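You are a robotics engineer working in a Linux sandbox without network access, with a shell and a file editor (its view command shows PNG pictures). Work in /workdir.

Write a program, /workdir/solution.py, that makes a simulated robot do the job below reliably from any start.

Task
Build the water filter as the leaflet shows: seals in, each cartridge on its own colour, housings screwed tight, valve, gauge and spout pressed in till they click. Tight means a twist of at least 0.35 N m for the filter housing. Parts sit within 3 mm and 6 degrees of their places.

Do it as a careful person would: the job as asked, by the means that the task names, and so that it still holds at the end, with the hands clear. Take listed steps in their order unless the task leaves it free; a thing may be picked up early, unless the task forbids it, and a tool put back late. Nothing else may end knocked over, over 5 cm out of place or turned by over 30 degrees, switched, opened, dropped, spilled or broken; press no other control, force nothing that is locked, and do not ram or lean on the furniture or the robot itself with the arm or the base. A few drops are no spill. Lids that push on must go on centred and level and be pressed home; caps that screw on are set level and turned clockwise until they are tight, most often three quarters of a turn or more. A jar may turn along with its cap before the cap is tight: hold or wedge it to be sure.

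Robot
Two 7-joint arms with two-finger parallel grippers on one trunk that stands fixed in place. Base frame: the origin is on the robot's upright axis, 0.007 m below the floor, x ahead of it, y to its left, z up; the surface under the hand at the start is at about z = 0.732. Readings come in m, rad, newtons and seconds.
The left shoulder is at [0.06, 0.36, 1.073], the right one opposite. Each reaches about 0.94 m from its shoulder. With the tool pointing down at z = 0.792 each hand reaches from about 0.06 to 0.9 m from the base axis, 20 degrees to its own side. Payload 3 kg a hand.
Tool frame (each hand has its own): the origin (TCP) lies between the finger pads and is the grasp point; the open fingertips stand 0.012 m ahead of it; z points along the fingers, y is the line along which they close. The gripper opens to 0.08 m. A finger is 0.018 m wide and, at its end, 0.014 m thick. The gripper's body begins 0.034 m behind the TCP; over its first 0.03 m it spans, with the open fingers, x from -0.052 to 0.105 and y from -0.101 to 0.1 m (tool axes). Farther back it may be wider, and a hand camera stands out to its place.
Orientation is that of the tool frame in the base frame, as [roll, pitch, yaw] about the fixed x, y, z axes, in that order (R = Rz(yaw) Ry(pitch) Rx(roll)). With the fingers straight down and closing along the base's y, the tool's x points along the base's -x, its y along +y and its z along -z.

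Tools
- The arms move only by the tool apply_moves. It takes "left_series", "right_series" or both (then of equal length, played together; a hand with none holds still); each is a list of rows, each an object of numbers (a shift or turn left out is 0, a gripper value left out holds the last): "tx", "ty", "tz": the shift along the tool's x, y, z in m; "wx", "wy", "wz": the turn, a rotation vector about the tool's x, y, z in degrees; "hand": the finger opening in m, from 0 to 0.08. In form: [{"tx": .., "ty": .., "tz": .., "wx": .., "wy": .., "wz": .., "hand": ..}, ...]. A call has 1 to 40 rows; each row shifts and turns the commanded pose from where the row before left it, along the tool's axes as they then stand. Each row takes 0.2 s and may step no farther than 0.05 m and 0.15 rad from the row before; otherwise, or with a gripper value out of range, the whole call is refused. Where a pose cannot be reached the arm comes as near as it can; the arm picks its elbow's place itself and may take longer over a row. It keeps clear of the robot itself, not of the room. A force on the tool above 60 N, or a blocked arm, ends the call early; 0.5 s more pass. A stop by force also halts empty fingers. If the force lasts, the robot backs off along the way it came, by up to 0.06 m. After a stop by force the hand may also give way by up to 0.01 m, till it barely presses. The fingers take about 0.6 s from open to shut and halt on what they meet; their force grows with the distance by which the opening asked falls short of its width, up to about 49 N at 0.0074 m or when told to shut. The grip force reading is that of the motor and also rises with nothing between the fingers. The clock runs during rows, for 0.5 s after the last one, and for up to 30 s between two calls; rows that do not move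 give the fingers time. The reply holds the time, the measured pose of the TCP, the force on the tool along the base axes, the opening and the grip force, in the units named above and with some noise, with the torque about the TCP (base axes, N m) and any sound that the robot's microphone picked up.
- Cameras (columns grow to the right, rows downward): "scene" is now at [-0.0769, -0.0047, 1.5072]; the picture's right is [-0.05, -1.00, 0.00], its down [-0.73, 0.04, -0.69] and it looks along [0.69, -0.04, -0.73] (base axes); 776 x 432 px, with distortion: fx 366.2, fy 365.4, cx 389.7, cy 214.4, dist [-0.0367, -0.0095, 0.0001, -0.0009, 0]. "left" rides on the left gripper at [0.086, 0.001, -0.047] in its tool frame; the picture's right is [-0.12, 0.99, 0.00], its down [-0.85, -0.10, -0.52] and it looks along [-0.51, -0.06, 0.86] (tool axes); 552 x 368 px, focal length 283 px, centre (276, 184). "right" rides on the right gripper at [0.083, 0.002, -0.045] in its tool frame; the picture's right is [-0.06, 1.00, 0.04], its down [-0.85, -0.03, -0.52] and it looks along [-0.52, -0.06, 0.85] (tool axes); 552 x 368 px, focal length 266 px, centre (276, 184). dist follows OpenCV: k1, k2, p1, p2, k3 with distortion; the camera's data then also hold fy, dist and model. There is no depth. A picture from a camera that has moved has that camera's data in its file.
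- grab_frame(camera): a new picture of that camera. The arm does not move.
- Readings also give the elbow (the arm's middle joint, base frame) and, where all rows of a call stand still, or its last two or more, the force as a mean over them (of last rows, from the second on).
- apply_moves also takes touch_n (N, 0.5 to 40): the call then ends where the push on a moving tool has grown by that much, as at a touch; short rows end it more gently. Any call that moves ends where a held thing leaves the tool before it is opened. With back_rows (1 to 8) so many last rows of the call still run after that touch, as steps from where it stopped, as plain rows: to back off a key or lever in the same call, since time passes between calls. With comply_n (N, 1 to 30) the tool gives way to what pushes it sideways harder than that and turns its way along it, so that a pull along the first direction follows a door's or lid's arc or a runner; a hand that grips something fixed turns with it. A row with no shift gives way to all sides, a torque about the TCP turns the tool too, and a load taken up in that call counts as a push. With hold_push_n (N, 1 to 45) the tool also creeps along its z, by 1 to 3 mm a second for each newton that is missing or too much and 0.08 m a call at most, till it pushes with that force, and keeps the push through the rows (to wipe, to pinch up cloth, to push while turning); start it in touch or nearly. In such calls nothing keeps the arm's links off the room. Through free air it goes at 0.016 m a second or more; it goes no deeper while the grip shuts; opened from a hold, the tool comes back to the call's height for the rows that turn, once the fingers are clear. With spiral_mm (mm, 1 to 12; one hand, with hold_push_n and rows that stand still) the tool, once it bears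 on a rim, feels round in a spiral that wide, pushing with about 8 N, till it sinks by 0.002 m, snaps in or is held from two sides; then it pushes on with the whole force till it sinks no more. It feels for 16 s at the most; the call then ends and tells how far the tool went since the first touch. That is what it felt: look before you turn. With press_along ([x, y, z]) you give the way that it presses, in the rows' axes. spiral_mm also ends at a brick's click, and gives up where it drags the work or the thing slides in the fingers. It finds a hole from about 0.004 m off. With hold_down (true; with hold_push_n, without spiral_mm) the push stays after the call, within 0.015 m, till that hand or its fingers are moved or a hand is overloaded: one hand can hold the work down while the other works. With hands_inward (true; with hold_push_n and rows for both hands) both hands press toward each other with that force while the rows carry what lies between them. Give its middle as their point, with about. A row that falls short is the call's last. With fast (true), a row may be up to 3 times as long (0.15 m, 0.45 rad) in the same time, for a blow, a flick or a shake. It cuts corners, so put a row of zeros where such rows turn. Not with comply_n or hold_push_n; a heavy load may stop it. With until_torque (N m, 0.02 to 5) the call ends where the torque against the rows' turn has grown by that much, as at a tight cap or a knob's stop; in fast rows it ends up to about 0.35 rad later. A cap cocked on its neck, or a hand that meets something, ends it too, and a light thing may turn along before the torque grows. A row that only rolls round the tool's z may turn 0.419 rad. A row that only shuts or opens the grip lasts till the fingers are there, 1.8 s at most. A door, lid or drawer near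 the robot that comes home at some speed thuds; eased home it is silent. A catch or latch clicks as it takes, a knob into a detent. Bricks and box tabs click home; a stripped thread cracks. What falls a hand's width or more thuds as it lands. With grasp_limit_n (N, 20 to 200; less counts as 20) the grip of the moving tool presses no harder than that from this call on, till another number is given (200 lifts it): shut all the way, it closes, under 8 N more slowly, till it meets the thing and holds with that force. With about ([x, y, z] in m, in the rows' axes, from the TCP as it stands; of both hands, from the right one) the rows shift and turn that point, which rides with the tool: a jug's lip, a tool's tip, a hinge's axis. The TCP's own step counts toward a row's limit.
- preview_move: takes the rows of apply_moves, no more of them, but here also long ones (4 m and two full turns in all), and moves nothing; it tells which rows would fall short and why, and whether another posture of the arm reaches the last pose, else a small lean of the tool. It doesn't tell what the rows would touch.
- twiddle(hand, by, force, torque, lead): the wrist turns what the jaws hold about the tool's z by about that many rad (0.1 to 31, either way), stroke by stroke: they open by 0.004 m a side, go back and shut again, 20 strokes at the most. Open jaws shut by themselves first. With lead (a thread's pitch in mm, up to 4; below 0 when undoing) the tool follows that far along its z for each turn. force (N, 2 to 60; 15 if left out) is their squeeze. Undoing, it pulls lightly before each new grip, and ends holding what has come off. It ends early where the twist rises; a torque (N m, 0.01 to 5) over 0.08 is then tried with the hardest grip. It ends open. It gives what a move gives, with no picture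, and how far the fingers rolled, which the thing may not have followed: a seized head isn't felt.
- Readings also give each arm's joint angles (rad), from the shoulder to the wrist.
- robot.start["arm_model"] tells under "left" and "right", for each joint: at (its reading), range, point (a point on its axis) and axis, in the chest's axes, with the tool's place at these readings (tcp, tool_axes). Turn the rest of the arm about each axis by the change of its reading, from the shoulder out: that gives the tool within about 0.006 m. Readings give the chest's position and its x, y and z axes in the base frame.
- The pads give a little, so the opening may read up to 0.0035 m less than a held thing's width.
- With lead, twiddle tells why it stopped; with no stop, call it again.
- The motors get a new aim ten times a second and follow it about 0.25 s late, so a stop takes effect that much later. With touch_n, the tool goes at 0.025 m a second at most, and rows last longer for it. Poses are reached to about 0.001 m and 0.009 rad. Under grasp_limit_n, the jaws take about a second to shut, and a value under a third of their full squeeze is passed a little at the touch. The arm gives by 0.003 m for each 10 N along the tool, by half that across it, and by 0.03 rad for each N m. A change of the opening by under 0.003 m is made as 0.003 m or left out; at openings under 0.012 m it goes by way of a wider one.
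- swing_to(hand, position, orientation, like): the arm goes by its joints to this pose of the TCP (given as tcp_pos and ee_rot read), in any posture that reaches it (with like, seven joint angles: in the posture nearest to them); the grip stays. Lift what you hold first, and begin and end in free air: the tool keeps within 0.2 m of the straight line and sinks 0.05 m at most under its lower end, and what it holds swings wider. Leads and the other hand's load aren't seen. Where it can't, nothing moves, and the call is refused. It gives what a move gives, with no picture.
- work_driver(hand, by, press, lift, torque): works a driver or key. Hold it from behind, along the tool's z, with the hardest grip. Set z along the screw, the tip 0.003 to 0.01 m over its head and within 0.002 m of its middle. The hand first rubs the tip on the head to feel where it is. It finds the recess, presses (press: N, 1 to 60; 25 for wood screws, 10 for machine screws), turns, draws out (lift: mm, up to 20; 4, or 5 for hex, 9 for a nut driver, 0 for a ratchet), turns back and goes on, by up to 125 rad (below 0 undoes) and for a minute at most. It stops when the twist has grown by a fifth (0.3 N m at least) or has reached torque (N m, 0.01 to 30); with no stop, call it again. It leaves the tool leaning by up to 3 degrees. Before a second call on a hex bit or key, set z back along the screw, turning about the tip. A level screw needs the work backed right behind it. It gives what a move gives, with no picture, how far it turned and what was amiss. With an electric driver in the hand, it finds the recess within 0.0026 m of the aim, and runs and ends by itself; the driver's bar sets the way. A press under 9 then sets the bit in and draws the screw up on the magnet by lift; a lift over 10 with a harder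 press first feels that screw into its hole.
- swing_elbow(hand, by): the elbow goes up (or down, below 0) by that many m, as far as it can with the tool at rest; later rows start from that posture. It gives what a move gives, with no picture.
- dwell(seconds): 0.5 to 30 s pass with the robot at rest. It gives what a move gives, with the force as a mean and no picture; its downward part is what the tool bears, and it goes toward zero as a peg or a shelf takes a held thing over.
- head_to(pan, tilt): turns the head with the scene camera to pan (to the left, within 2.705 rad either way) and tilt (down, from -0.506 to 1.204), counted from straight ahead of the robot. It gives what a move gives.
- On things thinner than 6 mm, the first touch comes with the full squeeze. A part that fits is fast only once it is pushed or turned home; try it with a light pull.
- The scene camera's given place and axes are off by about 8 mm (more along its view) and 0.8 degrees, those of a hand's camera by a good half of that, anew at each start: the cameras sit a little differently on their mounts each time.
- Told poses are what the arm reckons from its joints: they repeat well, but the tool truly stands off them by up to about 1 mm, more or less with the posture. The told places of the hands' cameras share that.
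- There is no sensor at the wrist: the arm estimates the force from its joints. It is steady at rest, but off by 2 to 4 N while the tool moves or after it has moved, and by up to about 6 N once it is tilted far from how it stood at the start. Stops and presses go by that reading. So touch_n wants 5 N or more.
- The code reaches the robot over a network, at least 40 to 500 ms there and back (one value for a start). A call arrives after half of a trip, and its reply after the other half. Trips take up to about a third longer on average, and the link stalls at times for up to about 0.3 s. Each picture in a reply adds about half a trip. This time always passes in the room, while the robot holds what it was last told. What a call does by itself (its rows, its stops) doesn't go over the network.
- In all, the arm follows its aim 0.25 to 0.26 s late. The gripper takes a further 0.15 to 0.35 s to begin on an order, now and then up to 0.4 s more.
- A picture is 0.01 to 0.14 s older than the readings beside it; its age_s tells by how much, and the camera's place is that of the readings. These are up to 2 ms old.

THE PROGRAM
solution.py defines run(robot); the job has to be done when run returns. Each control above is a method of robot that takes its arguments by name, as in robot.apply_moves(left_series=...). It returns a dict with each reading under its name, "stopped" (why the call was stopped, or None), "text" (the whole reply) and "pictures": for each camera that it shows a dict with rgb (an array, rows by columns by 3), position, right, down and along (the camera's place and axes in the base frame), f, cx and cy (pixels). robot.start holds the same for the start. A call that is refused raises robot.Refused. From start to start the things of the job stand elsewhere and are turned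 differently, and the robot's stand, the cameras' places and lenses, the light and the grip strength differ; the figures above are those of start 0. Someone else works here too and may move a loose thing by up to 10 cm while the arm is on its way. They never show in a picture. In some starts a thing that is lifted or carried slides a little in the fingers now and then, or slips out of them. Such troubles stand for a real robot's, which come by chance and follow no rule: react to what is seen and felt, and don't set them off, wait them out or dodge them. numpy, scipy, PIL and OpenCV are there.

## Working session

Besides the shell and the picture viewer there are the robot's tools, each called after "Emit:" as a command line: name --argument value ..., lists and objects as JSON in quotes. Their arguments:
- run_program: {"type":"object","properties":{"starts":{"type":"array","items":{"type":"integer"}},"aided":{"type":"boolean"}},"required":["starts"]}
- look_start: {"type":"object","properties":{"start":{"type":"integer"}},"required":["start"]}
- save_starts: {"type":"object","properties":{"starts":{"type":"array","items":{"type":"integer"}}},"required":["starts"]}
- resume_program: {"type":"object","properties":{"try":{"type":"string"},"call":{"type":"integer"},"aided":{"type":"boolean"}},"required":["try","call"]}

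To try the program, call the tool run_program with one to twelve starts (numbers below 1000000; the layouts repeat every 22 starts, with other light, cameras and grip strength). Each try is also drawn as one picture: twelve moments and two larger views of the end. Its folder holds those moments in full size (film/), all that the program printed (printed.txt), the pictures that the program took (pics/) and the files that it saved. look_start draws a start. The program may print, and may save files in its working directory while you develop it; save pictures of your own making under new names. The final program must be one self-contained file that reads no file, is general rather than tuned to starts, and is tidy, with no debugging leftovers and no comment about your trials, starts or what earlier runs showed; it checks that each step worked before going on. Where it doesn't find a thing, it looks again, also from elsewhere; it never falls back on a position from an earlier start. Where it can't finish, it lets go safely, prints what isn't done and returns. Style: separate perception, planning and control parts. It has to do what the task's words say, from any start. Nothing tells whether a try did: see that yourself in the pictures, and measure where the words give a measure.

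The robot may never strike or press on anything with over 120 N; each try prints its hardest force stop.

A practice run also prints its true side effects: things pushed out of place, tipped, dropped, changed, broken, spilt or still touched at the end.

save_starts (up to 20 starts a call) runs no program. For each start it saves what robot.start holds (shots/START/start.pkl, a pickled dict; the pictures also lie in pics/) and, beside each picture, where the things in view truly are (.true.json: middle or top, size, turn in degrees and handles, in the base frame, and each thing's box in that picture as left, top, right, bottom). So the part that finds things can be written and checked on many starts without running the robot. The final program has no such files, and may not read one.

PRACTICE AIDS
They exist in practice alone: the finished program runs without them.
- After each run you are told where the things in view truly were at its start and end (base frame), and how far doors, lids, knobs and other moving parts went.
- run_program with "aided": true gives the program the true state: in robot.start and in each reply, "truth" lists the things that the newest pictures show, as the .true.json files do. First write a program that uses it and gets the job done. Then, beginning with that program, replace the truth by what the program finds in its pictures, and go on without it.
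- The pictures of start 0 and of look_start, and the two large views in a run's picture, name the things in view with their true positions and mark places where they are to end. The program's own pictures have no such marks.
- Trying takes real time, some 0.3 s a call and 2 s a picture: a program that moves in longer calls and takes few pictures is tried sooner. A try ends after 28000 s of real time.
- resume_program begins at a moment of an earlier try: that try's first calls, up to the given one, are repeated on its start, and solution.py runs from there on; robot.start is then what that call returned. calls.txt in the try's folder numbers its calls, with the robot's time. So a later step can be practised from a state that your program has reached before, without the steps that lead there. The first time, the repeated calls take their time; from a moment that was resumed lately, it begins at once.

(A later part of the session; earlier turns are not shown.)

```bash
cd /workdir && cat src/u_scout.py
```

```text
class Mover:
    """Takes the arms through free space."""

    def __init__(self, rig, planner):
        self.rig, self.planner = rig, planner

    def follow(self, hand, joints, tool=None):
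        route = self.planner.route(hand, joints)
        for index, posture in enumerate(route or (), 1):
            self.rig.swing(hand, posture, tool if index == len(route) else None)
        return route is not None

    def park(self, hand):
        limb, rest = self.rig.limbs[hand], self.planner.rest_posture(hand)
        return limb.arm.travel(limb.joints, rest) < 0.05 or self.follow(hand, rest)

    def go(self, hand, joints, tool, then=()):
        """Goes to a posture. The other arm makes way, also for the postures that come then."""
        limbs = self.rig.limbs
        crowded = ball_gap(limbs[hand].balls(np.vstack([joints, *then])), limbs[other(hand)].balls()).min() < 0.012
        if crowded or not self.follow(hand, joints, tool):
            aside = self.park(other(hand)) or self.park(hand) and self.park(other(hand))
            if not (aside and self.follow(hand, joints, tool)):
                raise Failure(f"the {hand} arm finds no way")


NOMINAL_TABLE = 0.73
WHOLE_TABLE, WORK_AREA = ((0.22, -0.95), (1.2, 0.95)), ((0.25, -0.72), (1.05, 0.65))
STOCK = {BLOCK: 1, SEAL: 3, REST: 1, HOUSING: 3, **dict.fromkeys(CARTRIDGES.values(), 1), VALVE: 1, GAUGE: 1, SPOUT: 1}
SLIDES = np.array([np.eye(4), *pose(9 * MM * np.array([EX, -EX, EZ, -EZ, 2 * EZ])), *turned(EY, np.array(both_ways(12, 24)) * DEG)])


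def in_hand(limb):
    """The doubt about a load's pose. Pads on both sides of the spout's bend leave it no play but between them."""
    if limb.load.kind is SPOUT:
        flat = abs(limb.grasp.frame[1, 1]) > 0.9 and limb.grasp.frame[2, 3] > 0.118
        return Unknown(limb.load, (4, 0.4, 4), (0.3, 8, 1) if flat and limb.grasp.tilt < 55 * DEG else (4, 8, 4), limb.tool)
    lean = 1 if limb.load.kind in BARRELS else 3
    return Unknown(limb.load, (5, 1, 5), (lean, 8, lean), limb.tool)


def held_frame(limb):
    """The pose of a load in the tool's frame. A barrel's axis can only lie midway between the pads."""
    frame = inverse(limb.grasp.frame)
    if limb.load.kind in BARRELS:
        frame = pose(axes=rotation(np.cross(frame[:3, 2], unit(frame[:3, 2] * (1, 0, 1))))) @ frame
        frame[1, 3] = 0
    return frame


class Scout:
    """Takes pictures with the hands' cameras and keeps the world in step with them."""

    def __init__(self, rig, tactician, mover):
        self.rig, self.tactician, self.mover = rig, tactician, mover
        self.planner, self.world = tactician.planner, tactician.world
        self.cameras = {hand: Camera(inverse(limb.tool) @ camera_pose(rig.robot.start["pictures"][hand]))
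                        for hand, limb in rig.limbs.items()}

    def view(self, hand):
        limb, camera, picture = self.rig.limbs[hand], self.cameras[hand], self.rig.picture(hand)
        limb.put(camera_pose(picture) @ inverse(camera.mount))
        bare = replace(self.rig.limbs[other(hand)], load=None)
        return View(picture, camera, np.vstack([carried(limb.tool, finger_balls(limb.opening)), bare.balls()]))

    def post(self, hand, points, unlike=(), **wishes):
        """Brings a hand's camera to where it sees the points; tells whether that could be done."""
        mount = self.cameras[hand].mount
        for _ in range(3):
            stop = self.planner.viewpoint(hand, points, mount, unlike=unlike, **wishes)
            if stop is None or self.mover.follow(hand, stop.joints[0], stop.tools[0]):
                return stop is not None
            unlike = [*unlike, place(stop.tools[0] @ mount) - np.mean(points, axis=0)]
        return False

    def eye(self, hand):
        return self.rig.limbs[hand].tool @ self.cameras[hand].mount

    def survey(self, scatter=0.0):
        """Views from above that cover the table."""
        views = []
        for hand, side in zip(HANDS, (1, -1)):
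            self.mover.park(other(hand))
            for x, y in ((0.55, 0.62), (0.45, 0.36), (0.8, 0.36), (0.8, 0.1), (0.45, 0.1)):
                point = (x, side * y - 0.04, self.world.table) + scatter * heading(self.planner.random.uniform(-np.pi, np.pi))
                if self.post(hand, [point], distance=0.43, elevation=85 * DEG):
                    views.append(self.view(hand))
        return views

    def circle(self, hand, points, distance, elevations):
        """Views of some points from several sides, with the camera turned several ways."""
        views, sides, rights = [], [], []
        self.mover.park(other(hand))
        for elevation in elevations:
            if self.post(hand, points, distance=distance, elevation=elevation * DEG, unlike=sides, unrolled=rights):
                views.append(self.view(hand))
                sides.append(place(self.eye(hand)) - np.mean(points, axis=0))
                rights.append(self.eye(hand)[:3, 0])
        return views

    def circle_base(self):
        points = apply(self.world.base.pose, list(SOCKETS.values())) + COLLAR_TOP * EZ
        return [view for hand in HANDS[::-1] for view in self.circle(hand, points, 0.23, (35, 45, 75))]

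    def circle_spot(self, spot, distance):
        hand = min(HANDS, key=lambda hand: norm(self.rig.limbs[hand].arm.shoulder - spot))
        return self.circle(hand, [np.minimum(spot, (9, 9, self.world.table + 0.07))], distance, (85, 55, 55))

    def calibrate(self, views, height, *reaches):
        """Finds how the cameras truly sit on the hands, by the base, whose height is in doubt by so much."""
        base, told = self.world.base, [Unknown(camera, 4, 0.4) for camera in self.cameras.values()]
        for reach in reaches:
            fit([on_table(base, 15, 8, height, base.kind.wobble), *told], views, self.world.things, reach * MM)
        level, base.pose = base.pose[2, 3], raised(base.pose, self.world.table - base.pose[2, 3])
        self.world.set_table(level)
        return [View(view.picture, view.camera, view.balls) for view in views]

    def find_base(self, views):
        """Finds the base, and with it the table's height and how the cameras sit; tells whether it was found."""
        world, results = self.world, []
        world.things, level = [], world.table
        for _, base in Search(views, world, *WORK_AREA).candidates(BASE, [0])[:4]:
            world.things, world.table = [base], level
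            for camera in self.cameras.values():
                camera.pose = np.eye(4)
            fit([on_table(base, 30, height=12)], views, [], 25 * MM)
            self.calibrate(views, 12, 15, 5)
            results.append((credit(base, views, []), base, [camera.pose for camera in self.cameras.values()]))
        trust, base, poses = max(results, key=score_of, default=(0, None, None))
        if trust > DOUBTFUL:
            world.things, world.table = [base], base.pose[2, 3]
            for camera, frame in zip(self.cameras.values(), poses):
                camera.pose = frame
        return trust > DOUBTFUL

    def feel_table(self):
        """Finds the table's exact height by a light touch with the fingertips."""
        rig, world, hold = self.rig, self.world, self.tactician.probe()
        if hold:
            rig.grip(hold.hand, hold.grasp.opening)
            self.mover.go(hold.hand, hold.joints[0], hold.tools[0], hold.joints)
            rig.line(hold.hand, raised(hold.tools[1], 12 * MM), touch_n=BUMP)
            if rig.feel(hold.hand, raised(hold.tools[1], -14 * MM), step=1.2 * MM):
                rig.bear_down(hold.hand, 5)
                error = rig.limbs[hold.hand].tool[2, 3] - hold.tools[1][2, 3]
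                world.set_table(world.table + error * (abs(error) < 7 * MM))
            rig.line(hold.hand, hold.tools[0])

    def take_stock(self):
        """Finds everything on the table."""
        world, views = self.world, []
        for hand, tool in self.rig.aims.items():
            if tool[2, 3] < world.table + 0.35:
                self.rig.line(hand, raised(tool, world.table + 0.36 - tool[2, 3]))
        for scatter in (0, 0.08, 0.12):
            world.things, world.table = [Thing(UNSEEN, pose(NOMINAL_TABLE * EZ))], NOMINAL_TABLE
            views += self.survey(scatter)
            for camera in self.cameras.values():
                camera.grey = table_colour([view for view in views if view.camera is camera], world.table)
            if self.find_base(views):
                break
        else:
            raise Failure("the base is not to be seen")
        self.find_missing(self.calibrate(views, 12, 3))
        world.mark_extent()
        views = self.calibrate(self.circle_base() + views, 12, 16, 10, 6, 3)
        self.feel_table()
        views, earlier, world.things = self.calibrate(views, 0.01, 3, 2), world.things, [world.base]
        self.find_missing(views, earlier)
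        world.mark_extent()

    def review(self, spot, seat):
        """Finds everything anew, with a closer look at one spot; gives the part that sits in the seat, if one does."""
        world = self.world
        mouth = place(seat.frame(world.base, seat.mouth))
        close = self.circle_spot(mouth, 0.28)
        views = close + (self.circle_spot(spot, 0.33) if norm((spot - mouth)[:2]) > 0.1 else []) + self.survey(scatter=0.05)
        earlier = [thing for thing in world.things if thing.kind.lowest(thing.pose) < world.table + REST_TOP + 3 * MM]
        base, world.things = world.base, [*world.all_of(BASE, LEAFLET), *world.mounted]
        self.refind_base(views)
        self.find_missing(views, earlier)
        trust, part = Search(close, world, *WORK_AREA).in_seat(seat)
        complete = len(world.all_of(seat.kind)) == STOCK[seat.kind]
        rival = min(world.loose(seat.kind), key=lambda thing: credit(thing, views, world.things)) if complete else None
        if trust > (credit(rival, views, world.things) if rival else DOUBTFUL):
            world.forget(rival)
            world.things.append(part)
            return part
        self.track_down(seat.kind, views, spot)
        return next((seal for seal in world.loose(SEAL) if seat.kind is SEAL and seat.distance(base, seal) < 16 * MM), None)

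    def refind_base(self, views):
        """Finds the base, with all that sits on it, round the place where it should be."""
        world, base, expected, leaflets = self.world, self.world.base, self.world.base.pose, self.world.all_of(LEAFLET)

        def try_out(frame, *reaches):
            world.move_base(frame)
            for reach in reaches:
                fit_resting(base, views, world.things, reach * MM, shift=1.5 * reach)
                world.follow_base()
            return 0.0 if any(map(base.overlaps, leaflets)) else credit(base, views, world.things), base.pose

        found = [try_out(expected, 8, 3)]
        if found[0][0] < 0.8 * CERTAIN:
            guesses = Search(views, World(world.table, leaflets), base.middle - 0.25, base.middle + 0.25).candidates(world.assembly(), [0])
            found += [try_out(guess.pose @ turn, 25, 12, 5) for _, guess in guesses[:4] for turn in turned(EZ, circle(2))]
        trust, frame = max(found, key=score_of)
        world.move_base(frame if trust > 0.75 * LIKELY else expected)
        if base.pose is expected:
            raise Failure("the base is not where it should be")

    def track_down(self, kind, views, spot):
        """Makes sure from close by of the loose things of a kind, and looks round a spot and elsewhere for one that is missing."""
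        world = self.world
        for thing in world.loose(kind):
            if credit(thing, views, world.things) < CERTAIN:
                self.relocate(thing)
        if len(world.all_of(kind)) < STOCK[kind]:
            guess = Search(views, world, spot - 0.25, spot + 0.25).find(kind)[1]
            for point in [spot, *([guess.middle] if guess else []), *Search(views, world, *WORK_AREA).patches(kind, 3)]:
                if len(world.all_of(kind)) < STOCK[kind]:
                    self.relocate(Thing(kind, flat_pose(*point[:2], world.table, 0.0) @ kind.rests[0]))

    def relocate(self, thing):
        """Finds a loose part anew from close by, or forgets it; tells whether it was found."""
        kind, views = thing.kind, self.circle_spot(thing.middle, 0.18 + thing.kind.reach)
        self.world.forget(thing)
        reach = 0.16 if kind is SPOUT else 0.11
        search = Search(views, self.world, thing.middle - reach, thing.middle + reach)
        trust, found = search.best([(1, replace(thing))], tilt=3 * kind.wobble)
        if kind is SPOUT:
            trust, found = max((trust, found), search.in_block(), key=score_of)
        if kind is not SPOUT or trust < DOUBTFUL or found.pose[2, 2] < 0.9:
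            trust, found = max((1.2 * trust, found), search.find(kind), key=score_of)
            if trust < 0.8 * CERTAIN:
                odd_trust, odd = search.tumbled(kind)
                trust, found = max((trust, found), (0.75 * odd_trust, odd), key=score_of)
        if trust > (DOUBTFUL if kind is SPOUT else 0.75 * LIKELY):
            thing.pose = found.pose
            self.world.things.append(thing)
        return thing in self.world.things

    def find_missing(self, views, earlier=()):
        """Finds what is not known; the places of things seen earlier are tried too. Leaflets come first if they show clearly."""
        world, stock = self.world, [(kind, count, DOUBTFUL) for kind, count in STOCK.items()]
        for kind, count, least in [(LEAFLET, 1, LIKELY), (LEAFLET, 2, CERTAIN), *stock, (LEAFLET, 2, DOUBTFUL)]:
            for _ in range(count - len(world.all_of(kind))):
                search = Search(views, world, *(WHOLE_TABLE if kind is LEAFLET else WORK_AREA))
                unmoved = search.best([(1, replace(thing)) for thing in earlier if thing.kind is kind])
                trust, thing = max(search.in_block() if kind is SPOUT else search.find(kind), unmoved, key=score_of)
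                if trust > least:
                    world.things.append(thing)
        world.clutter = Search(views, world, *WHOLE_TABLE).clutter()

    def refresh(self, thing, views, height=1.0):
        """Brings the pose of a thing that lies on the table or sits on the base up to date."""
        world = self.world
        if thing in world.mounted:
            self.refresh(world.base, views)
            fit([on_table(thing, 1, 15, height, 2)], views, world.things, 4 * MM)
            world.mount(thing)
        else:
            fit_resting(thing, views, world.things, 8 * MM)
            world.follow_base()
            if thing.kind is SPOUT:
                self.place_by_block(thing, views)
        least, evidence = UNLIKELY if thing.kind in (BASE, SPOUT) else DOUBTFUL, (thing, views, world.things)
        if credit(*evidence) < least and support(*evidence) < 0.24 and in_view(*evidence):
            raise Failure(f"the {thing.kind.name} is not where it was")

    def place_by_block(self, spout, views):
        """Places a spout that stands in the block by the block, which shows far better than chrome."""
        for block in self.world.all_of(BLOCK):
            fit_resting(block, views, self.world.things, 4 * MM)
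            spout.pose = next((frame for frame in block.pose @ SPOUT_IN_BLOCK
                               if norm(apply(frame, SPOUT.middle) - spout.middle) < 9 * MM), spout.pose)

    def base_turn(self, hands, seat, most):
        """Finds how far the base has been turned clockwise about a seat, by the given angle at most; zero if it is hidden."""
        world, views, before = self.world, [self.view(hand) for hand in hands], self.world.base.pose

        def try_out(frame):
            world.move_base(frame)
            return credit(world.base, views, world.things), frame

        angles = np.arange(0, max(most, 0) + 2 * DEG, 1.5 * DEG)
        trust, frame = max(map(try_out, before @ pose(seat.spot) @ turned(EZ, -angles) @ pose(-seat.spot)), key=score_of)
        try_out(frame if trust > 0.7 * DOUBTFUL else before)
        if trust > 0.7 * DOUBTFUL:
            self.refresh(world.base, views)
        return angle_about(EZ, world.base.pose[:3, 0], before[:3, 0])

    def watch(self, hold, seat):
        """Brings the free hand's camera to where it sees a part enter its seat.

        Gives the means to post it anew for the same purpose, or None if it finds no place.
        """
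        heights = mm(2, 14, 80, 120) if seat.kind in BARRELS else mm(2, 14, 40, 150) if seat.kind is SPOUT else mm(2, 14)
        points = place(seat.frame(self.world.base, seat.mouth)) + heights[:, None] * EZ
        own_view = place(hold.tools[1] @ self.cameras[hold.hand].mount) - points[0]
        watcher = partial(self.post, other(hold.hand), points, elevation=28 * DEG, work=hold.joints)
        return watcher if watcher(unlike=[own_view, hold.tools[1][:3, 0]]) else None

    def fit_load(self, limb, views):
        """Fits a load, starting from each of the ways in which it may have slid."""
        load, known, found = limb.load, self.world.things, []
        for frame in limb.tool @ SLIDES @ held_frame(limb):
            load.pose = frame
            fit([in_hand(limb)], views, known, 5 * MM)
            trust = np.mean([support(load, [view], known) for view in views]) * (0.4 + likeness(load, views, known))
            shift, turn = gap(limb.grasp.frame, inverse(load.pose) @ limb.tool)
            found.append(((trust + 0.15) * np.exp(-shift / 0.05 - turn / (90 * DEG)) - 0.15, load.pose))
        trust, load.pose = max(found, key=score_of)
        if trust < UNLIKELY:
            raise Failure(f"the {load.kind.name} is not to be seen in the fingers")

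    def measure_load(self, hand, watcher):
        """Measures how a hand holds its load and where the base stands against it. Chrome is watched from two sides."""
        limb, world = self.rig.limbs[hand], self.world
        load, chrome = limb.load, limb.load.kind is SPOUT
        outside = [self.view(other(hand))] if watcher else []
        if chrome and watcher and watcher(unlike=[place(outside[0].pose) - place(load.pose)] * 2):
            outside.append(self.view(other(hand)))
        views = outside + [self.view(hand)]
        if not chrome:
            self.fit_load(limb, views)
        if in_view(world.base, views, world.things):
            self.refresh(world.base, views)
        unknowns = [in_hand(limb)] * (not chrome) + [on_table(world.base, 5, 3, 1.5, 0.01)]
        for view in outside:
            view.camera = replace(view.camera)
            unknowns.append(Unknown(view.camera, 0.8, 0.1))
        fit(unknowns, views, world.things, 3 * MM)
        foot = apply(load.pose, [25 * MM * EZ])
        if chrome and any(view.shows(foot) & world.visible(foot, place(view.pose), view.balls, slack=0.025) for view in views):
            fit_chrome(in_hand(limb), views, world.things)
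        load.pose, world.base.pose = raised(np.array([load.pose, world.base.pose]), world.table - world.base.pose[2, 3])
        world.follow_base()
        limb.grasp = replace(limb.grasp, frame=inverse(load.pose) @ limb.tool)

    def inspect(self, part, seat):
        """Measures from two sides, or from three for chrome, how a part sits in its seat."""
        hand = min(HANDS, key=lambda hand: norm(place(self.rig.limbs[hand].tool) - part.middle))
        views, top = [self.view(hand)], apply(part.pose, part.kind.corners.max(0) * EZ)
        for _ in range(1 + (part.kind is SPOUT)):
            if self.post(hand, [top], distance=0.16, elevation=80 * DEG, unlike=[place(view.pose) - top for view in views]):
                views.append(self.view(hand))
        if part.kind is SPOUT:
            self.refresh(self.world.base, views)
            face_chrome(part, views, self.world.things)
            self.world.mount(part)
        placed = self.world.mounted[part]
        self.refresh(part, views, height=0.1 if part.kind is SPOUT else 5)
        if not seat.holds(self.world.base, part):
            raise Failure(f"the {seat.name} stands askew")
        if part.kind is GAUGE:
            turn = dial_turn(part, views)
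            if turn is None:
                raise Failure("the gauge's needle is not to be seen")
            part.pose = part.pose @ turned(EZ, turn)
        elif part.kind is SPOUT:
            part.pose = self.world.base.pose @ placed
            fit_chrome(Unknown(part, (0.6, 0.6, 0.1), (0.5, 0.5, 3), part.pose), views, self.world.things)
        self.world.mount(part)
```

```bash
cd /workdir && cat src/h_search.py src/f_world.py
```

```text
PROBES, CUBE = 32, 3 * MM
COCKED = [np.eye(4), *pose(axes=rotation(8 * DEG * heading(circle(8))))]
UNLIKELY, DOUBTFUL, LIKELY, CERTAIN = 0.05, 0.14, 0.28, 0.5


class Grid:
    """Square cells over a part of the table."""

    def __init__(self, low, high, step):
        self.low, self.step = np.array(low[:2]), step
        self.shape = tuple(int(count) + 1 for count in (np.array(high[:2]) - self.low) / step)

    def cells(self, points):
        cells = np.clip(np.round((points[..., :2] - self.low) / self.step), 0, np.array(self.shape) - 1).astype(int)
        return cells[..., 0], cells[..., 1]

    def points(self, height):
        x, y = np.indices(self.shape) * self.step + self.low[:, None, None]
        return np.stack([x, y, np.full(self.shape, height)], -1)


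def leaflet_probes():
    """Points on both sides of the foot and of the two flanks of a leaflet's board."""
    along, up = np.linspace(-0.19, 0.19, 16)[:, None] * EX, np.linspace(0.023, 0.207, 9)[:, None] * EZ
    return [("paper", 2.0, apply(BOARD, along + 0.023 * EZ), apply(BOARD, along) - 0.018 * EY)] + [
        ("paper", 1.0, apply(BOARD, up + side * 0.195 * EX), apply(BOARD, up + side * 0.225 * EX)) for side in (-1, 1)]


@cache
def probes(kind, rest):
    """For each colour of a resting thing: its weight, points within it and points just beside it."""
    if kind is LEAFLET:
        return leaflet_probes()
    frame, half = kind.rests[rest], kind.reach + 3 * kind.grain
    cells, solids = Grid((-half, -half), (half, half), kind.grain / 3).points(0), Thing(kind, frame).looks
    tops, feet = (np.array([side - side * solid.first_hit(apply(inverse(frame), cells + side * EZ), -side * frame[2, :3])
                            for solid in solids]) for side in (1, -1))
    uppermost = np.where(np.isfinite(tops.max(0)), tops.argmax(0), -1)
    groups = []
    for colour in sorted({solid.colour for solid in solids}):
        patch = np.isin(uppermost, [index for index, solid in enumerate(solids) if solid.colour == colour])
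        depth = ndimage.distance_transform_edt(patch)
        if depth.max() < 2:
            continue
        distance, nearest = ndimage.distance_transform_edt(~patch, return_indices=True)
        sets = []
        for zone in (depth >= min(depth.max(), 2), (distance >= 3) & (distance <= 5)):
            chosen = np.random.default_rng(0).permutation(np.argwhere(zone))[:PROBES].T
            owners = tuple(nearest[:, chosen[0], chosen[1]])
            top, foot = (heights[(uppermost[owners], *owners)] for heights in (tops, feet))
            shares = np.resize((0.95, 0.5, 0.95, 0.25), len(top))
            sets.append(cells[tuple(chosen)] + (foot + shares * (top - foot))[:, None] * EZ)
        groups.append((colour, patch.sum() ** 0.25, *sets))
    return groups


class Search:
    """Looks over a part of the table for resting things, by the colours that all views agree on."""

    def __init__(self, views, world, low, high):
        self.views, self.world, self.low, self.high = views, world, low, high
        self.scenes = [view.scene(world.things) for view in views]

    def layers(self, grid, colour, height, alone=False):
        """For each view, how much it shows a colour at each cell of a level grid and whether it shows the cell at all.

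        Nothing shows before a known thing that may look the same.
        """
        points = grid.points(height).astype(np.float32)
        distinct = ~np.isin(COLOURS, ("paper", colour, "white" if colour in ("table", "paper", "metal") else ""))
        distinct[COLOURS.index("table")] = True
        for view, (depths, behind) in zip(self.views, self.scenes):
            flat = view.flattened(np.dstack([view.colours[colour], depths * distinct[behind]]), grid, height)
            ahead = points @ view.pose[:3, 2].astype(np.float32) - np.float32(place(view.pose) @ view.pose[:3, 2])
            yield flat[..., 0], flat[..., 1] > np.maximum(ahead - 0.006, 8 if alone else 0.01)

    def agreement(self, grid, colour, height):
        values, seen = map(np.array, zip(*self.layers(grid, colour, height)))
        count = seen.sum(0, dtype=np.float32)
        if colour == "table":
            value = (values * seen).max(0) * ramp(count, -0.5, min(len(self.views), 2))
        else:
            value = np.exp((np.log(values + 0.08) * seen).sum(0) / np.maximum(count, 1)) - 0.08
        trust = count / (count + 0.7)
        return np.dstack([value * trust, trust])

    def candidates(self, kind, rests):
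        """The likeliest poses of a kind, among the given ways in which it may rest."""
        grid, found = Grid(self.low, self.high, kind.grain), []
        rim, (lines, columns) = int(1.5 * kind.reach / grid.step) + 5, grid.shape

        @cache
        def layer(colour, level):
            return np.pad(self.agreement(grid, colour, self.world.table + 2 * grid.step * level), ((rim,), (rim,), (0,)))

        def mean(colour, points, yaw, unseen):
            total = np.zeros(grid.shape + (2,), np.float32)
            for line, column, level in np.round(points @ about(EZ, yaw).T / grid.step / (1, 1, 2) + (rim, rim, 0)).astype(int):
                total += layer(colour, level)[line:line + lines, column:column + columns]
            return (total[..., 0] + unseen * 0.15 * len(points)) / (total[..., 1] + 0.15 * len(points))

        on_top = ramp(mean("table", 1.4 * kind.reach * heading(circle(PROBES)), 0, 0), *((0, 0.25) if kind is LEAFLET else (0.2, 0.65)))
        for index in rests:
            rest = kind.rests[index]
            yaws = circle(1 if kind.round and abs(rest[2, 2]) > 0.99 else min(int(3 * kind.reach / grid.step), 72))
            groups = probes(kind, index)
            scores = np.array([sum(weight * np.log(np.maximum(mean(colour, inner, yaw, 0) - mean(colour, outer, yaw, 0.3), 0) + 0.1)
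                                   for colour, weight, inner, outer in groups) for yaw in yaws], np.float32)
            scores = (np.exp(scores / sum(group[1] for group in groups)) - 0.1) * on_top
            apart = int(0.6 * kind.reach / grid.step) | 1
            tops = ndimage.maximum_filter(scores, (len(yaws) // 4 | 1, apart, apart), mode=("wrap", "nearest", "nearest"))
            peaks = np.argwhere((scores == tops) & (scores > 0.06))
            for rank, peak in enumerate(sorted(map(tuple, peaks), key=lambda peak: -scores[peak])[:20]):
                frame = flat_pose(*(grid.low + grid.step * np.array(peak[1:])), self.world.table, yaws[peak[0]]) @ rest
                found.append((scores[peak] / (3 + rank + 2 * index), scores[peak], Thing(kind, frame)))
        return [guess[1:] for guess in sorted(found, key=score_of, reverse=True)]

    def sift(self, guesses):
        """Of the first guesses those that stand clear of the known things, each slid into place, the best first."""
        known = self.world.things
        free = itertools.islice((guess for guess in guesses if not any(map(guess[1].overlaps, known))), 20)
        found = [(score if thing.kind is LEAFLET else score ** 0.5 * slide(thing, self.views, known, thing.kind.reach / 20, (8, 8, 0)),
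                  thing) for score, thing in free]
        return sorted(found, key=score_of, reverse=True)

    def best(self, guesses, **doubt):
        """Fits the first guesses, and gives the best with its credit."""
        known, best = self.world.things, (0.0, 0.0, None)
        for score, thing in guesses[:5]:
            reach = min(0.2 * thing.kind.reach, 0.025)
            for share in (1, 0.5):
                fit_resting(thing, self.views, known, share * reach, shift=1.5 * reach / MM, **doubt)
            if not any(map(thing.overlaps, known)):
                trust = credit(thing, self.views, known)
                best = max(best, (trust * np.sqrt(score), trust, thing), key=score_of)
            if best[1] > CERTAIN:
                break
        return best[1:]

    def find(self, kind):
        """The best supported resting thing of a kind that is not known yet, with its credit."""
        result = self.best(self.sift(self.candidates(kind, range(min(kind.usual, len(kind.rests))))))
        if result[0] < LIKELY and len(kind.rests) > kind.usual:
            trust, thing = self.best(self.sift(self.candidates(kind, range(kind.usual, len(kind.rests)))))
            result = max(result, (0.6 * trust, thing), key=score_of)
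        return result

    def in_block(self):
        """The spout as it stands in its block, with its credit. Chrome shows faintly, so a fit at the very hole counts threefold."""
        known, spouts = self.world.things, []
        for block in self.world.all_of(BLOCK):
            fit_resting(block, self.views, known, 4 * MM)
            spouts += [Thing(SPOUT, frame) for frame in block.pose @ SPOUT_IN_BLOCK]
        exact = [(3 * credit(spout, self.views, known), spout) for spout in spouts]
        return max([*exact, self.best([(1, replace(spout)) for spout in spouts], tilt=3)], key=score_of)

    def volume(self, colour):
        """How well the views agree on a colour in each cube of the space just over the table; and the place of the first cube."""
        grid = Grid(self.low, self.high, CUBE)
        layers = [self.agreement(grid, colour, self.world.table + level * CUBE)[..., 0] for level in range(34)]
        return np.dstack(layers) ** 2, np.array([*grid.low, self.world.table])

    def patches(self, kind, count):
        """The points in space round which the views agree best on a kind's most telling colour."""
        (volume, origin), balls = self.volume(kind.mark.colour), kind.mark.balls()
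        size = (balls[:, :3].std(0).max() + balls[:, 3].mean() / 2) / CUBE
        volume = ndimage.gaussian_filter(volume, size, mode="constant") - ndimage.gaussian_filter(volume, 2 * size)
        peaks = np.argwhere((volume == ndimage.maximum_filter(volume, 9)) & (volume > 0.1 * volume.max()))
        return list(origin + CUBE * peaks[np.argsort(-volume[tuple(peaks.T)])[:count]])

    def settle(self, things):
        """Fits guesses that may lie any way, and gives the best with its credit."""
        known, found = self.world.things, [(0.0, None)]
        for thing in things:
            for share in (0.2, 0.1):
                fit([Unknown(thing, 5, 20)], self.views, known, share * thing.kind.reach)
            lifted = Thing(thing.kind, raised(thing.pose, 3 * MM))
            if thing.kind.lowest(lifted.pose) > self.world.table and not any(map(lifted.overlaps, known)):
                found.append((credit(thing, self.views, known), thing))
        return max(found, key=score_of)

    def scattered(self, kind):
        """Guesses at a thing that lies any way round the patches of its colour, each slid into place, the best first."""
        turns, guesses = pose(axes=Rotation.random(200 if kind.round else 600, random_state=0).as_matrix()), []
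        if len(kind.solids) == 1:
            turns = turns[turns[:, 2, 2] > 0]
        for point, turn in itertools.product(self.patches(kind, 2), turns):
            thing = Thing(kind, pose(point) @ turn @ pose(-kind.mark.balls()[:, :3].mean(0)))
            if -8 * MM < kind.lowest(thing.pose) - self.world.table < COLLAR_TOP + 8 * MM:
                guesses.append((slide(thing, self.views, self.world.things, kind.reach / 14, (2, 2, 2)), thing))
        return sorted(guesses, key=score_of, reverse=True)

    def rings(self, count=100000):
        """Guesses at a seal that lies any way: of random rings through red cubes, those that are reddest all round."""
        (volume, origin), random = self.volume("red"), np.random.default_rng(0)
        cubes = random.choice(np.argwhere(volume >= 0.3 * volume.max()), count)
        leans = random.laplace(0, 0.3, (count, 3)) * (1, 1, 0)
        frames = pose(origin + CUBE * cubes, rotation(leans)) @ turned(EZ, random.uniform(-np.pi, np.pi, count)) @ pose(SEAL_RADIUS * EX)
        points = (apply(frames, SEAL_RADIUS * heading(circle(16))) - origin) / CUBE
        scores = np.sqrt(ndimage.map_coordinates(ndimage.maximum_filter(volume, 2), points.T, order=1)).mean(0)
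        return [(scores[index], Thing(SEAL, frames[index])) for index in np.argsort(-scores)[:20]]

    def tumbled(self, kind):
        """The best supported thing of a kind in any pose, lying on or leaning against something, with its credit."""
        if kind is SPOUT:
            guesses = self.sift(self.candidates(kind, range(kind.usual, len(kind.rests))))
        else:
            guesses = self.rings() if kind is SEAL else self.scattered(kind)
        trust, best = self.settle(thing for _, thing in guesses[:20])
        shakes = pose(kind.middle, rotation(np.random.default_rng(0).normal(0, (0.15, 0.15, 0.6), (12, 3)))) @ pose(-kind.middle)
        return max((trust, best), self.settle(Thing(kind, best.pose @ shake) for shake in shakes if best), key=score_of)

    def in_seat(self, seat):
        """The part that best fits the views in a seat, at any depth, turned any way or cocked, with its credit."""
        known, kind, found = self.world.things, seat.kind, []
        heights = spread((seat.loose - seat.home) / 2, 5 * MM) + (seat.loose + seat.home) / 2
        for height, turn in itertools.product(heights, COCKED if kind is HOUSING else turned(EZ, circle(1 if kind.round else 12))):
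            part = Thing(kind, seat.frame(self.world.base, height) @ turn)
            fit([on_table(part, 1.5, 20, 6, 8)], self.views, known)
            found.append((credit(part, self.views, known) * (kind is SEAL or seat.holds(self.world.base, part, 2)), part))
        return max(found, key=score_of)

    def clutter(self):
        """Where something stands that has no model."""
        grid = Grid(self.low, self.high, 5 * MM)
        shares = []
        for colour in ("table", "paper"):
            values, seen = map(np.array, zip(*self.layers(grid, colour, self.world.table + 0.03, alone=True)))
            shares.append(((values * seen).sum(0) + 0.2 * (colour == "table")) / (seen.sum(0) + 0.2))
        taken, points = shares[0] < 0.55, grid.points(self.world.table + 0.015)
        for thing in self.world.things:
            taken &= thing.kind.distance(apply(inverse(thing.pose), points)) > 0.014
        taken = ndimage.binary_opening(ndimage.binary_closing(taken, iterations=2), iterations=3)
        wide = ndimage.binary_opening(taken, iterations=13)
        tall = ndimage.binary_opening(taken & (shares[1] > 0.3), iterations=7)
        return Clutter(grid, {0.04: taken & ~wide, 0.14: tall})


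class Clutter:
    """Upright blocks of given heights over cells of a grid."""

    def __init__(self, grid, blocks):
        self.grid = grid
        self.gaps = {height: ndimage.distance_transform_edt(~cells) * grid.step - 8 * MM
                     for height, cells in blocks.items() if cells.any()}

    def distance(self, points, height):
        cells = self.grid.cells(points)
        return np.min([np.maximum(gaps[cells], height - top) for top, gaps in self.gaps.items()], axis=0, initial=np.inf)


class World:
    """What is known of the table and the things on it."""

    def __init__(self, table, things=()):
        self.table, self.things, self.clutter, self.extent = table, list(things), None, None
        self.mounted = {}

    def all_of(self, *kinds):
        return [thing for thing in self.things if thing.kind in kinds]

    def loose(self, kind):
        return [thing for thing in self.all_of(kind) if thing not in self.mounted]

    def forget(self, thing):
        self.things = [known for known in self.things if known is not thing]

    @property
    def base(self):
        return self.all_of(BASE)[0]

    def set_table(self, height):
        """Corrects the table's height, and with it that of all things."""
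        for thing in self.things:
            thing.pose = raised(thing.pose, height - self.table)
        self.table = height

    def mount(self, thing):
        """From now on the thing goes wherever the base goes."""
        self.mounted[thing] = inverse(self.base.pose) @ thing.pose

    def move_base(self, frame):
        self.base.pose = frame
        self.follow_base()

    def follow_base(self):
        for thing, frame in self.mounted.items():
            thing.pose = self.base.pose @ frame

    def assembly(self):
        """The base with the tall parts that sit on it, as a kind of its own."""
        parts = [solid.moved(frame) for thing, frame in self.mounted.items() if thing.kind in BARRELS for solid in thing.kind.solids]
        return Kind("assembly", BASE.solids + parts, BASE.rests)

    def mark_extent(self):
        """Notes the area between the things as a part of the table that is surely there."""
        self.extent = Delaunay(np.vstack([apply(thing.pose, thing.kind.corners)[:, :2] for thing in self.things]))

    def on_table(self, points):
        """Tells for each point whether it lies well within the known part of the table."""
        return (self.extent.find_simplex((points[..., None, :] + 0.04 * heading(circle(8)))[..., :2]) >= 0).all(-1)

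    def ground_distance(self, points, table=True):
        """Distance from the low things that have no model, and from the table."""
        height = points[..., 2] - self.table
        distance = height if table else np.full(height.shape, np.inf)
        return distance if self.clutter is None else np.minimum(distance, self.clutter.distance(points, height))

    def visible(self, points, eyes, balls, slack):
        """Tells for each point whether nothing known hides it from its eye; slack is the depth to which it may lie in a body."""
        depth, _ = cast(self.things, eyes, points - eyes)
        return (depth > 1 - slack / norm(points - eyes)) & ~hidden_by_balls(eyes, points, balls)


def cast(things, eyes, rays, through=None):
    """For each ray the parameter at which it meets the first solid, and the number of that solid's colour.

    The rays pass through the clear parts of one thing only.
    """
    eyes, along = np.broadcast_to(eyes, rays.shape), unit(rays)
    depth, colour = np.full(len(rays), np.inf), np.zeros(len(rays), int)
    for thing in things:
        offset = thing.middle - eyes
        near = np.nonzero((offset * offset).sum(1) - (offset * along).sum(1) ** 2 < thing.kind.reach ** 2)[0]
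        local = inverse(thing.pose)
        origin, ray = apply(local, eyes[near]), rays[near] @ local[:3, :3].T
        for solid in thing.looks if len(near) else ():
            if solid.colour != "clear" or thing is not through:
                hit = solid.first_hit(origin, ray)
                first = hit < depth[near]
                depth[near[first]], colour[near[first]] = hit[first], COLOURS.index(solid.colour)
    return depth, colour
```

```bash
cd /workdir && cat src/m_planning.py src/t_rig.py
```

```text
# ======================================================================================
# Planning
# ======================================================================================

FAR = 0.05
FINGERS = 2 * len(FINGER_BALLS)
APPROACH = 0.06
LIFT = 0.07


class Failure(Exception):
    """A step could not be planned or did not work."""


@dataclass
class Limb:
    """One arm as it stands: its joints, its tool's pose, its opening and what it holds."""
    arm: Arm
    joints: np.ndarray
    tool: np.ndarray
    opening: float
    load: Thing = None
    grasp: Grasp = None

    def put(self, tool):
        self.tool = tool
        if self.load:
            self.load.pose = tool @ inverse(self.grasp.frame)

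    def carried_balls(self):
        """Balls of the hand and its load, in the tool's frame."""
        balls = hand_balls(self.opening)
        return balls if self.load is None else np.vstack([balls, carried(inverse(self.grasp.frame), self.load.kind.balls)])

    def balls(self, joints=None):
        tool, links = self.arm.shape(self.joints if joints is None else joints)
        return np.concatenate([carried(tool, self.carried_balls()), links], -2)


@dataclass
class Stop:
    """A short straight path of the tool, with a posture for each of its poses."""
    hand: str
    tools: np.ndarray
    joints: np.ndarray
    cost: float


def batches(items, size=500):
    return [items[start:start + size] for start in range(0, len(items), size)]


def crowding(room, least, ample):
    """The cost of having little room; infinite below the least."""
    return np.where(room < least, np.inf, 2.5 * np.clip((ample - room) / (ample - least), 0, 1) ** 2)


class Planner:
    """Finds postures and ways for the arms among the things of a world."""

    def __init__(self, world, limbs):
        self.world, self.limbs, self.random = world, limbs, np.random.default_rng(0)
        self.mishaps = []

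    def rooms(self, balls, skip=(), table=True):
        """The free room round each ball, as far as it matters."""
        flat = balls.reshape(-1, 4)
        room = np.minimum(self.world.ground_distance(flat[:, :3], table) - flat[:, 3] + 1.5 * MM, FAR)
        loads = [limb.load for limb in self.limbs.values()]
        for thing in self.world.things:
            if thing not in skip and thing not in loads:
                near = np.nonzero(norm(flat[:, :3] - thing.middle) - flat[:, 3] < thing.kind.reach + FAR)[0]
                if len(near):
                    distance = thing.kind.distance(apply(inverse(thing.pose), flat[near, :3]))
                    room[near] = np.minimum(room[near], distance - flat[near, 3])
        return room.reshape(balls.shape[:-1])

    def hand_cost(self, tools, openings, skip=(), touched=(), floor=0.0):
        """How tight it is for the hand along paths of poses (paths by poses); the fingers may meet what is touched."""
        costs = np.zeros(len(tools))
        for batch in batches(np.arange(len(tools))):
            balls = hand_balls(np.broadcast_to(openings[batch, None], tools[batch].shape[:-2]))
            balls = np.concatenate([apply(tools[batch], balls[..., :3]), balls[..., 3:]], -1)
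            fingers = self.rooms(balls[..., :FINGERS, :], (*skip, *touched), table=False).min((-1, -2))
            fingers[(balls[..., 2] - balls[..., 3]).min((-1, -2)) < floor] = 0
            palm = self.rooms(balls[..., FINGERS:, :], skip).min((-1, -2))
            costs[batch] = 0.6 * crowding(fingers, 2.2 * MM, 7 * MM) + crowding(palm, 4 * MM, 18 * MM)
        return costs

    def arm_room(self, hand, joints):
        """The room that the links have from the things, and the hand from the robot's own body."""
        tool, links = self.limbs[hand].arm.shape(joints)
        front = carried(tool, np.vstack([CAMERA_BALLS, PALM_BALLS[:22:3]]))
        own = np.minimum(ball_gap(front, links[..., :-3, :]), ball_gap(np.concatenate([front, links[..., 6:, :]], -2), TRUNK_BALLS))
        return np.minimum(self.rooms(links).min(-1), own + 0.01)

    def postures(self, hand, paths, rounds, avoid=None, haste=0.1):
        """The best postures along each path of poses (paths by poses) and their costs; each round tries one more."""
        limb = self.limbs[hand]
        options = limb.arm.solve(paths.reshape(-1, 4, 4)).reshape(*paths.shape[:2], -1, 7)
        strain = limb.arm.strain(options).max(1) + haste * np.nan_to_num(limb.arm.travel(options[:, 0], limb.joints))
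        strain[~(np.abs(np.diff(options, axis=1)).max((1, 3), initial=0) < 0.9)] = np.inf
        joints, costs = np.full(paths.shape[:2] + (7,), np.nan), np.full(len(paths), np.inf)
        for _ in range(rounds):
            best = strain.argmin(1)
            rows = np.nonzero(strain.min(1) < costs)[0]
            if not len(rows):
                break
            chosen = options[rows, :, best[rows]]
            room = self.arm_room(hand, chosen).min(-1)
            if avoid is not None:
                room = np.minimum(room, ball_gap(limb.balls(chosen), avoid).min(-1) - 0.01)
            total = strain[rows, best[rows]] + crowding(room, 0.003, 0.05) + 2 * crowding(room, 0.003, 0.02)
            better = total < costs[rows]
            costs[rows[better]], joints[rows[better]] = total[better], chosen[better]
            strain[rows] = np.where(limb.arm.travel(options[rows, 0], chosen[:, None, 0]) < 0.15, np.inf, strain[rows])
        return joints, costs

    def stops(self, hand, paths, costs, **options):
        """The best postures along the paths whose costs are finite, and the costs with theirs added.

        Poses of the tool like those in which something went wrong cost more.
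        """
        joints = np.full(paths.shape[:2] + (7,), np.nan)
        costs, live = np.array(costs, float), np.nonzero(np.isfinite(costs))[0]
        for batch in batches(live):
            joints[batch], extra = self.postures(hand, paths[batch], 3 if len(live) > 400 else 10, **options)
            costs[batch] += extra
        for tool in self.mishaps:
            costs += 1.5 * np.exp(-(((paths - tool) * (2, 2, 2, 25)) ** 2).sum((2, 3)).min(1))
        return joints, costs

    def best_stop(self, hand, paths, costs, **options):
        joints, costs = self.stops(hand, paths, costs, **options)
        best = costs.argmin()
        return Stop(hand, paths[best], joints[best], costs[best]) if np.isfinite(costs[best]) else None

    # ---- ways between postures

    def posture_room(self, hand, joints):
        limb = self.limbs[hand]
        balls = limb.balls(joints)
        room = np.minimum(self.rooms(balls).min(-1), self.arm_room(hand, joints) + 0.015)
        return np.minimum(room, ball_gap(balls, self.limbs[other(hand)].balls()) - 0.01)

    def route(self, hand, goal):
        """Postures that lead to the goal, joined by straight lines in the joints' space; None if there is no way."""
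        tries = ((0.03, 30), (0.03, 80), (0.02, 30), (0.02, 80), (0.012, 30), (0.012, 80))
        return next(filter(None, (self.route_within(hand, goal, margin, count) for margin, count in tries)), None)

    def route_within(self, hand, goal, margin, count):
        """A route that keeps a margin except near its ends, among so many scattered postures."""
        arm, start = self.limbs[hand].arm, self.limbs[hand].joints
        ends = np.array([start, goal])
        end_rooms = self.posture_room(hand, ends)

        def free(joints):
            allowed = end_rooms - 0.003 + 0.1 * arm.travel(joints[:, None], ends)
            return self.posture_room(hand, joints) >= np.minimum(allowed.min(1), margin)

        def clear(a, b):
            shares = np.linspace(0, 1, int(arm.travel(a, b) / 0.012) + 3)[1:-1, None]
            return all(free(a + part * (b - a)).all() for part in (shares[2::5], shares) if len(part))

        if clear(start, goal):
            return [goal]
        nodes = self.via_postures(arm, start, goal, count)
        nodes = np.vstack([ends, nodes[free(nodes)]])
        way = lazy_path(arm.travel(nodes[:, None], nodes) + 0.15, lambda i, j: clear(nodes[i], nodes[j]))
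        return way and list(nodes[way[1:]])

    def via_postures(self, arm, start, goal, count):
        """Postures worth passing through: raised ones near the straight way, and scattered ones."""
        line = start + np.linspace(0, 1, 5)[:, None] * (goal - start)
        raised = np.vstack([line - lift * np.eye(7)[1] for lift in (0.12, 0.3, 0.55)])
        tools = arm.tool(np.array([start, goal]))
        away = [np.array([shifted(tool, height * EZ) for height in (0.05, 0.12, 0.22, 0.34)] + [backed(tool, 0.08)]) for tool in tools]
        options = [arm.solve(poses) for poses in away]
        near = [option[np.nan_to_num(arm.travel(option, end), nan=9).argmin()] for group, end in zip(options, (start, goal))
                for option in group]
        loose = self.random.choice(raised, count)
        loose = loose + self.random.normal(size=(count, 7)) * (0.3, 0.2, 0.25, 0.3, 0.5, 0.4, 0.6)
        nodes = np.vstack([raised, near, loose])
        return nodes[np.isfinite(arm.strain(nodes))]

    def rest_posture(self, hand):
        """The arm drawn aside, out of the other's way and out of the head camera's view."""
        side = 1 if hand == "left" else -1
        tools = np.array([[pose((x, side * 0.5, self.world.table + 0.44)) @ turned(EZ, yaw) @ DOWN]
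                          for x in (0.3, 0.36) for yaw in (-1.2, 0, 1.2)])
        return self.best_stop(hand, tools, np.repeat([0.0, 0.3], 3), haste=0.5).joints[0]

    # ---- places to look from

    def viewpoint(self, hand, points, mount, distance=0.22, elevation=55 * DEG, unlike=(), unrolled=(), work=()):
        """A posture from which the hand's camera sees the points.

        The view is unlike the given directions, and the picture's right is unlike the unrolled ones.
        It leaves the other arm room for the postures of its work.
        """
        limb, target = self.limbs[hand], np.mean(points, axis=0)
        sides = np.array([np.cos(up) * heading(azimuth) + np.sin(up) * EZ
                          for up in np.array([8, 22, 38, 54, 70]) * DEG for azimuth in circle(16)] + [EZ])
        ranges = distance * np.array([1, 1.25, 1.6, 2.1])
        sides, ranges = np.tile(sides, (len(ranges), 1)), np.repeat(ranges, len(sides))
        eyes = target + ranges[:, None] * sides
        worker = replace(self.limbs[other(hand)], load=None)
        busy = np.vstack(worker.balls(np.vstack([worker.joints, *work])))
        seen = np.mean([self.world.visible(np.tile(point, (len(eyes), 1)), eyes, busy, slack=0.025) for point in points], axis=0)
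        costs = 2.5 * np.log(ranges / distance) + 1.2 * (np.arcsin(sides[:, 2]) - elevation) ** 2 + 6 * (1 - seen)
        for side in unlike:
            costs += 2.5 * (sides @ unit(side)) ** 4
        rolls = turned(EZ, circle(8))
        for batch in np.array_split(np.argsort(costs), 5):
            tools = (pose(eyes[batch], axes_along(-sides[batch]))[:, None] @ rolls @ inverse(mount)).reshape(-1, 1, 4, 4)
            balls = carried(tools[:, 0], limb.carried_balls())
            room = np.minimum(self.rooms(balls).min(-1), ball_gap(balls, busy) - 0.02)
            total = np.repeat(costs[batch], len(rolls)) + crowding(room, 0.018, 0.045)
            for right in unrolled:
                total += 2.5 * np.maximum(tools[:, 0, :3, 1] @ right, 0) ** 2
            stop = self.best_stop(hand, tools, total, avoid=busy, haste=0.8)
            if stop:
                return stop
        return None


def lazy_path(lengths, clear):
    """The shortest path from node 0 to node 1, asking as few edges as needed whether they are clear."""
    queue, done = [(lengths[0, 1], 0.0, [0])], set()
    for _ in range(400):
        while queue and queue[0][2][-1] in done:
            heapq.heappop(queue)
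        if not queue:
            break
        _, length, way = heapq.heappop(queue)
        if len(way) > 1 and not clear(*way[-2:]):
            continue
        if way[-1] == 1:
            return way
        done.add(way[-1])
        for node in set(range(len(lengths))) - done:
            total = length + lengths[way[-1], node]
            heapq.heappush(queue, (total + lengths[node, 1] * (node != 1), total, way + [node]))
    return None


# ======================================================================================
# Control
# ======================================================================================

ROW_SHIFT, ROW_TURN, ROW_ROLL, CALL_ROWS = 0.045, 0.14, 0.41, 40
GIVE = 0.15 * MM
FEEL, BUMP = 8.0, 12.0
EMPTY = 1.5 * MM


class Refusal(Failure):
    """The robot would not do what it was told."""


def plain(values):
    return [float(value) for value in values]


def roll_pitch_yaw(frame):
    """The angles of a pose. At a pitch of a quarter turn they are not unique, which does no harm."""
    with warnings.catch_warnings():
        warnings.simplefilter("ignore")
        return plain(Rotation.from_matrix(frame[:3, :3]).as_euler("xyz"))


def row(shift=(0, 0, 0), turn=(0, 0, 0)):
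    return dict(zip(("tx", "ty", "tz", "wx", "wy", "wz"), plain([*shift, *np.degrees(turn)])))


def rows_between(start, end, step=ROW_SHIFT):
    distance, angle = gap(start, end)
    poses = blend(start, end, np.linspace(0, 1, int(max(distance / step, angle / ROW_TURN)) + 2))
    return [row(place(move), rotvec(move[:3, :3])) for move in inverse(poses[:-1]) @ poses[1:]]


class Rig:
    """The robot's controls in terms of poses; keeps the limbs up to date with every reply."""

    def __init__(self, robot):
        self.robot, self.clicks = robot, 0
        self.limbs = {hand: Limb(Arm(robot.start, hand), None, None, 0.0) for hand in HANDS}
        self.note(robot.start)
        self.aims = {hand: limb.tool for hand, limb in self.limbs.items()}

    def note(self, reply):
        self.reply = reply
        self.clicks += any("heard" in line and ("snap" in line or "click" in line) for line in reply["text"].lower().splitlines())
        for hand, limb in self.limbs.items():
            limb.joints, limb.opening = np.array(reply[f"{hand}_joint angles"]), reply[f"{hand}_width"]
            limb.put(pose(reply[f"{hand}_tcp_pos"], Rotation.from_euler("xyz", reply[f"{hand}_ee_rot"]).as_matrix()))

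    def force(self, hand):
        return np.array(self.reply[f"{hand}_contact_force"])

    def call(self, name, **arguments):
        try:
            self.note(getattr(self.robot, name)(**arguments))
        except self.robot.Refused as refusal:
            raise Refusal(f"{name} was refused: {refusal}") from None
        for hand, limb in self.limbs.items():
            if limb.load and (limb.opening < EMPTY or "left the tool" in str(self.reply["stopped"])):
                lost, limb.load, limb.opening, self.aims[hand] = limb.load, None, 0.0, limb.tool
                raise Failure(f"the {lost.kind.name} slipped out of the fingers")
        return self.reply["stopped"]

    def swing(self, hand, joints, tool=None, splits=4):
        """Goes to a posture by the joints, in pieces short enough for the hand and its load to keep to the planned way."""
        limb = self.limbs[hand]
        tool = limb.arm.tool(joints) if tool is None else tool
        way = place(limb.arm.tool(limb.joints + np.linspace(0, 1, 9)[:, None] * (joints - limb.joints)))
        bulge = norm(np.cross(way - way[0], unit(way[-1] - way[0]))).max()
        dip, most = min(way[0, 2], way[-1, 2]) - way[:, 2].min(), 0.95 if limb.load else np.inf
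        if bulge < 0.12 and dip < 0.03 and np.abs(joints - limb.joints).max() < most and self.try_swing(hand, joints, tool):
            self.aims[hand] = limb.tool if self.reply["stopped"] else tool
        elif not splits:
            self.line(hand, tool)
        else:
            self.swing(hand, (limb.joints + joints) / 2, None, splits - 1)
            self.swing(hand, joints, tool, splits - 1)
        if self.reply["stopped"]:
            raise Failure(f"the {hand} arm was stopped on its way: {self.reply['stopped']}")

    def try_swing(self, hand, joints, tool):
        try:
            self.call("swing_to", hand=hand, position=plain(place(tool)), orientation=roll_pitch_yaw(tool), like=plain(joints))
        except Refusal:
            return False
        return True

    def play(self, hand, rows, **options):
        """Runs rows and tells why they were stopped, if they were."""
        for start in range(0, len(rows), CALL_ROWS):
            if self.call("apply_moves", **{f"{hand}_series": rows[start:start + CALL_ROWS]}, **options):
                break
        return self.reply["stopped"]

    def line(self, hand, *goals, step=ROW_SHIFT, **options):
        """Moves the tool straight from pose to pose and tells why it was stopped, if it was."""
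        rows = [piece for start, end in zip((self.aims[hand], *goals), goals) for piece in rows_between(start, end, step)]
        stopped = self.play(hand, rows, **options)
        self.aims[hand] = self.limbs[hand].tool if stopped else goals[-1]
        return stopped

    def feel(self, hand, goal, force=FEEL, step=ROW_SHIFT):
        """Moves the tool straight to a pose or till it touches something. A touch counts once it comes twice at one place."""
        for _ in range(5):
            before = self.limbs[hand].tool
            if not self.line(hand, goal, step=step, touch_n=force):
                return False
            if gap(before, self.limbs[hand].tool)[0] < 1.5 * MM:
                break
        return True

    def aim_for(self, hand, goal):
        """The aim that brings the tool to a nearby pose, given the little by which it now misses its aim."""
        return goal @ inverse(self.limbs[hand].tool) @ self.aims[hand]

    def feel_for_hole(self, hand, width):
        limb = self.limbs[hand]
        self.play(hand, [{}] * 3, hold_push_n=8, spiral_mm=width / MM, press_along=plain(-limb.tool[2, :3]))
        self.aims[hand] = limb.tool

    def bear_down(self, hand, force):
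        """Presses with a tool that points down and is held where it is."""
        aim = self.aims[hand]
        self.line(hand, raised(aim, self.limbs[hand].tool[2, 3] - aim[2, 3] - 3.3 * GIVE * force))

    def press(self, hand, goal, force):
        """Pushes a tool that points down towards a pose with about the given force."""
        self.line(hand, raised(goal, -2.3 * GIVE * force), step=2.5 * MM, touch_n=force)

    def press_till_click(self, hand):
        """Presses a gripped part straight down, harder step by step and yielding sideways, till it clicks or will not."""
        limb, start, idle, clicks = self.limbs[hand], self.aims[hand], self.force(hand), self.clicks
        origin, slant = place(limb.tool), -EZ
        for depth in np.arange(4, 40, 2.5) * MM:
            if self.line(hand, shifted(start, depth * slant)) or self.clicks > clicks or norm(self.force(hand)) > 50:
                break
            slant = slant + (GIVE * (self.force(hand) - idle) + origin - place(limb.tool)) * (1, 1, 0) / depth
        self.line(hand, raised(start, limb.tool[2, 3] - origin[2]))

    def roll(self, hand, angle, step=ROW_ROLL, **options):
        """Rolls the tool about its own axis; tells how far it got and why it was stopped, if it was."""
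        limb, count = self.limbs[hand], int(abs(angle) / step) + 1
        tool, wrist = limb.tool, limb.joints[6]
        stopped = self.play(hand, [row(turn=angle / count * EZ)] * count, **options)
        about_right = np.sign(angle) * abs(limb.joints[6] - wrist)
        rolled = about_right + wrap(angle_about(tool[:3, 2], tool[:3, 0], limb.tool[:3, 0]) - about_right)
        self.aims[hand] = limb.tool if stopped else self.aims[hand] @ turned(EZ, angle)
        return rolled, stopped

    def grip(self, hand, opening):
        """Moves the fingers and tells how far apart they then are."""
        if self.play(hand, [{"hand": float(min(opening, MAX_OPENING))}]):
            self.aims[hand] = self.limbs[hand].tool
            raise Failure(f"the {hand} fingers were stopped: {self.reply['stopped']}")
        return self.limbs[hand].opening

    def picture(self, camera):
        return self.robot.grab_frame(camera=camera)["pictures"][camera]
```

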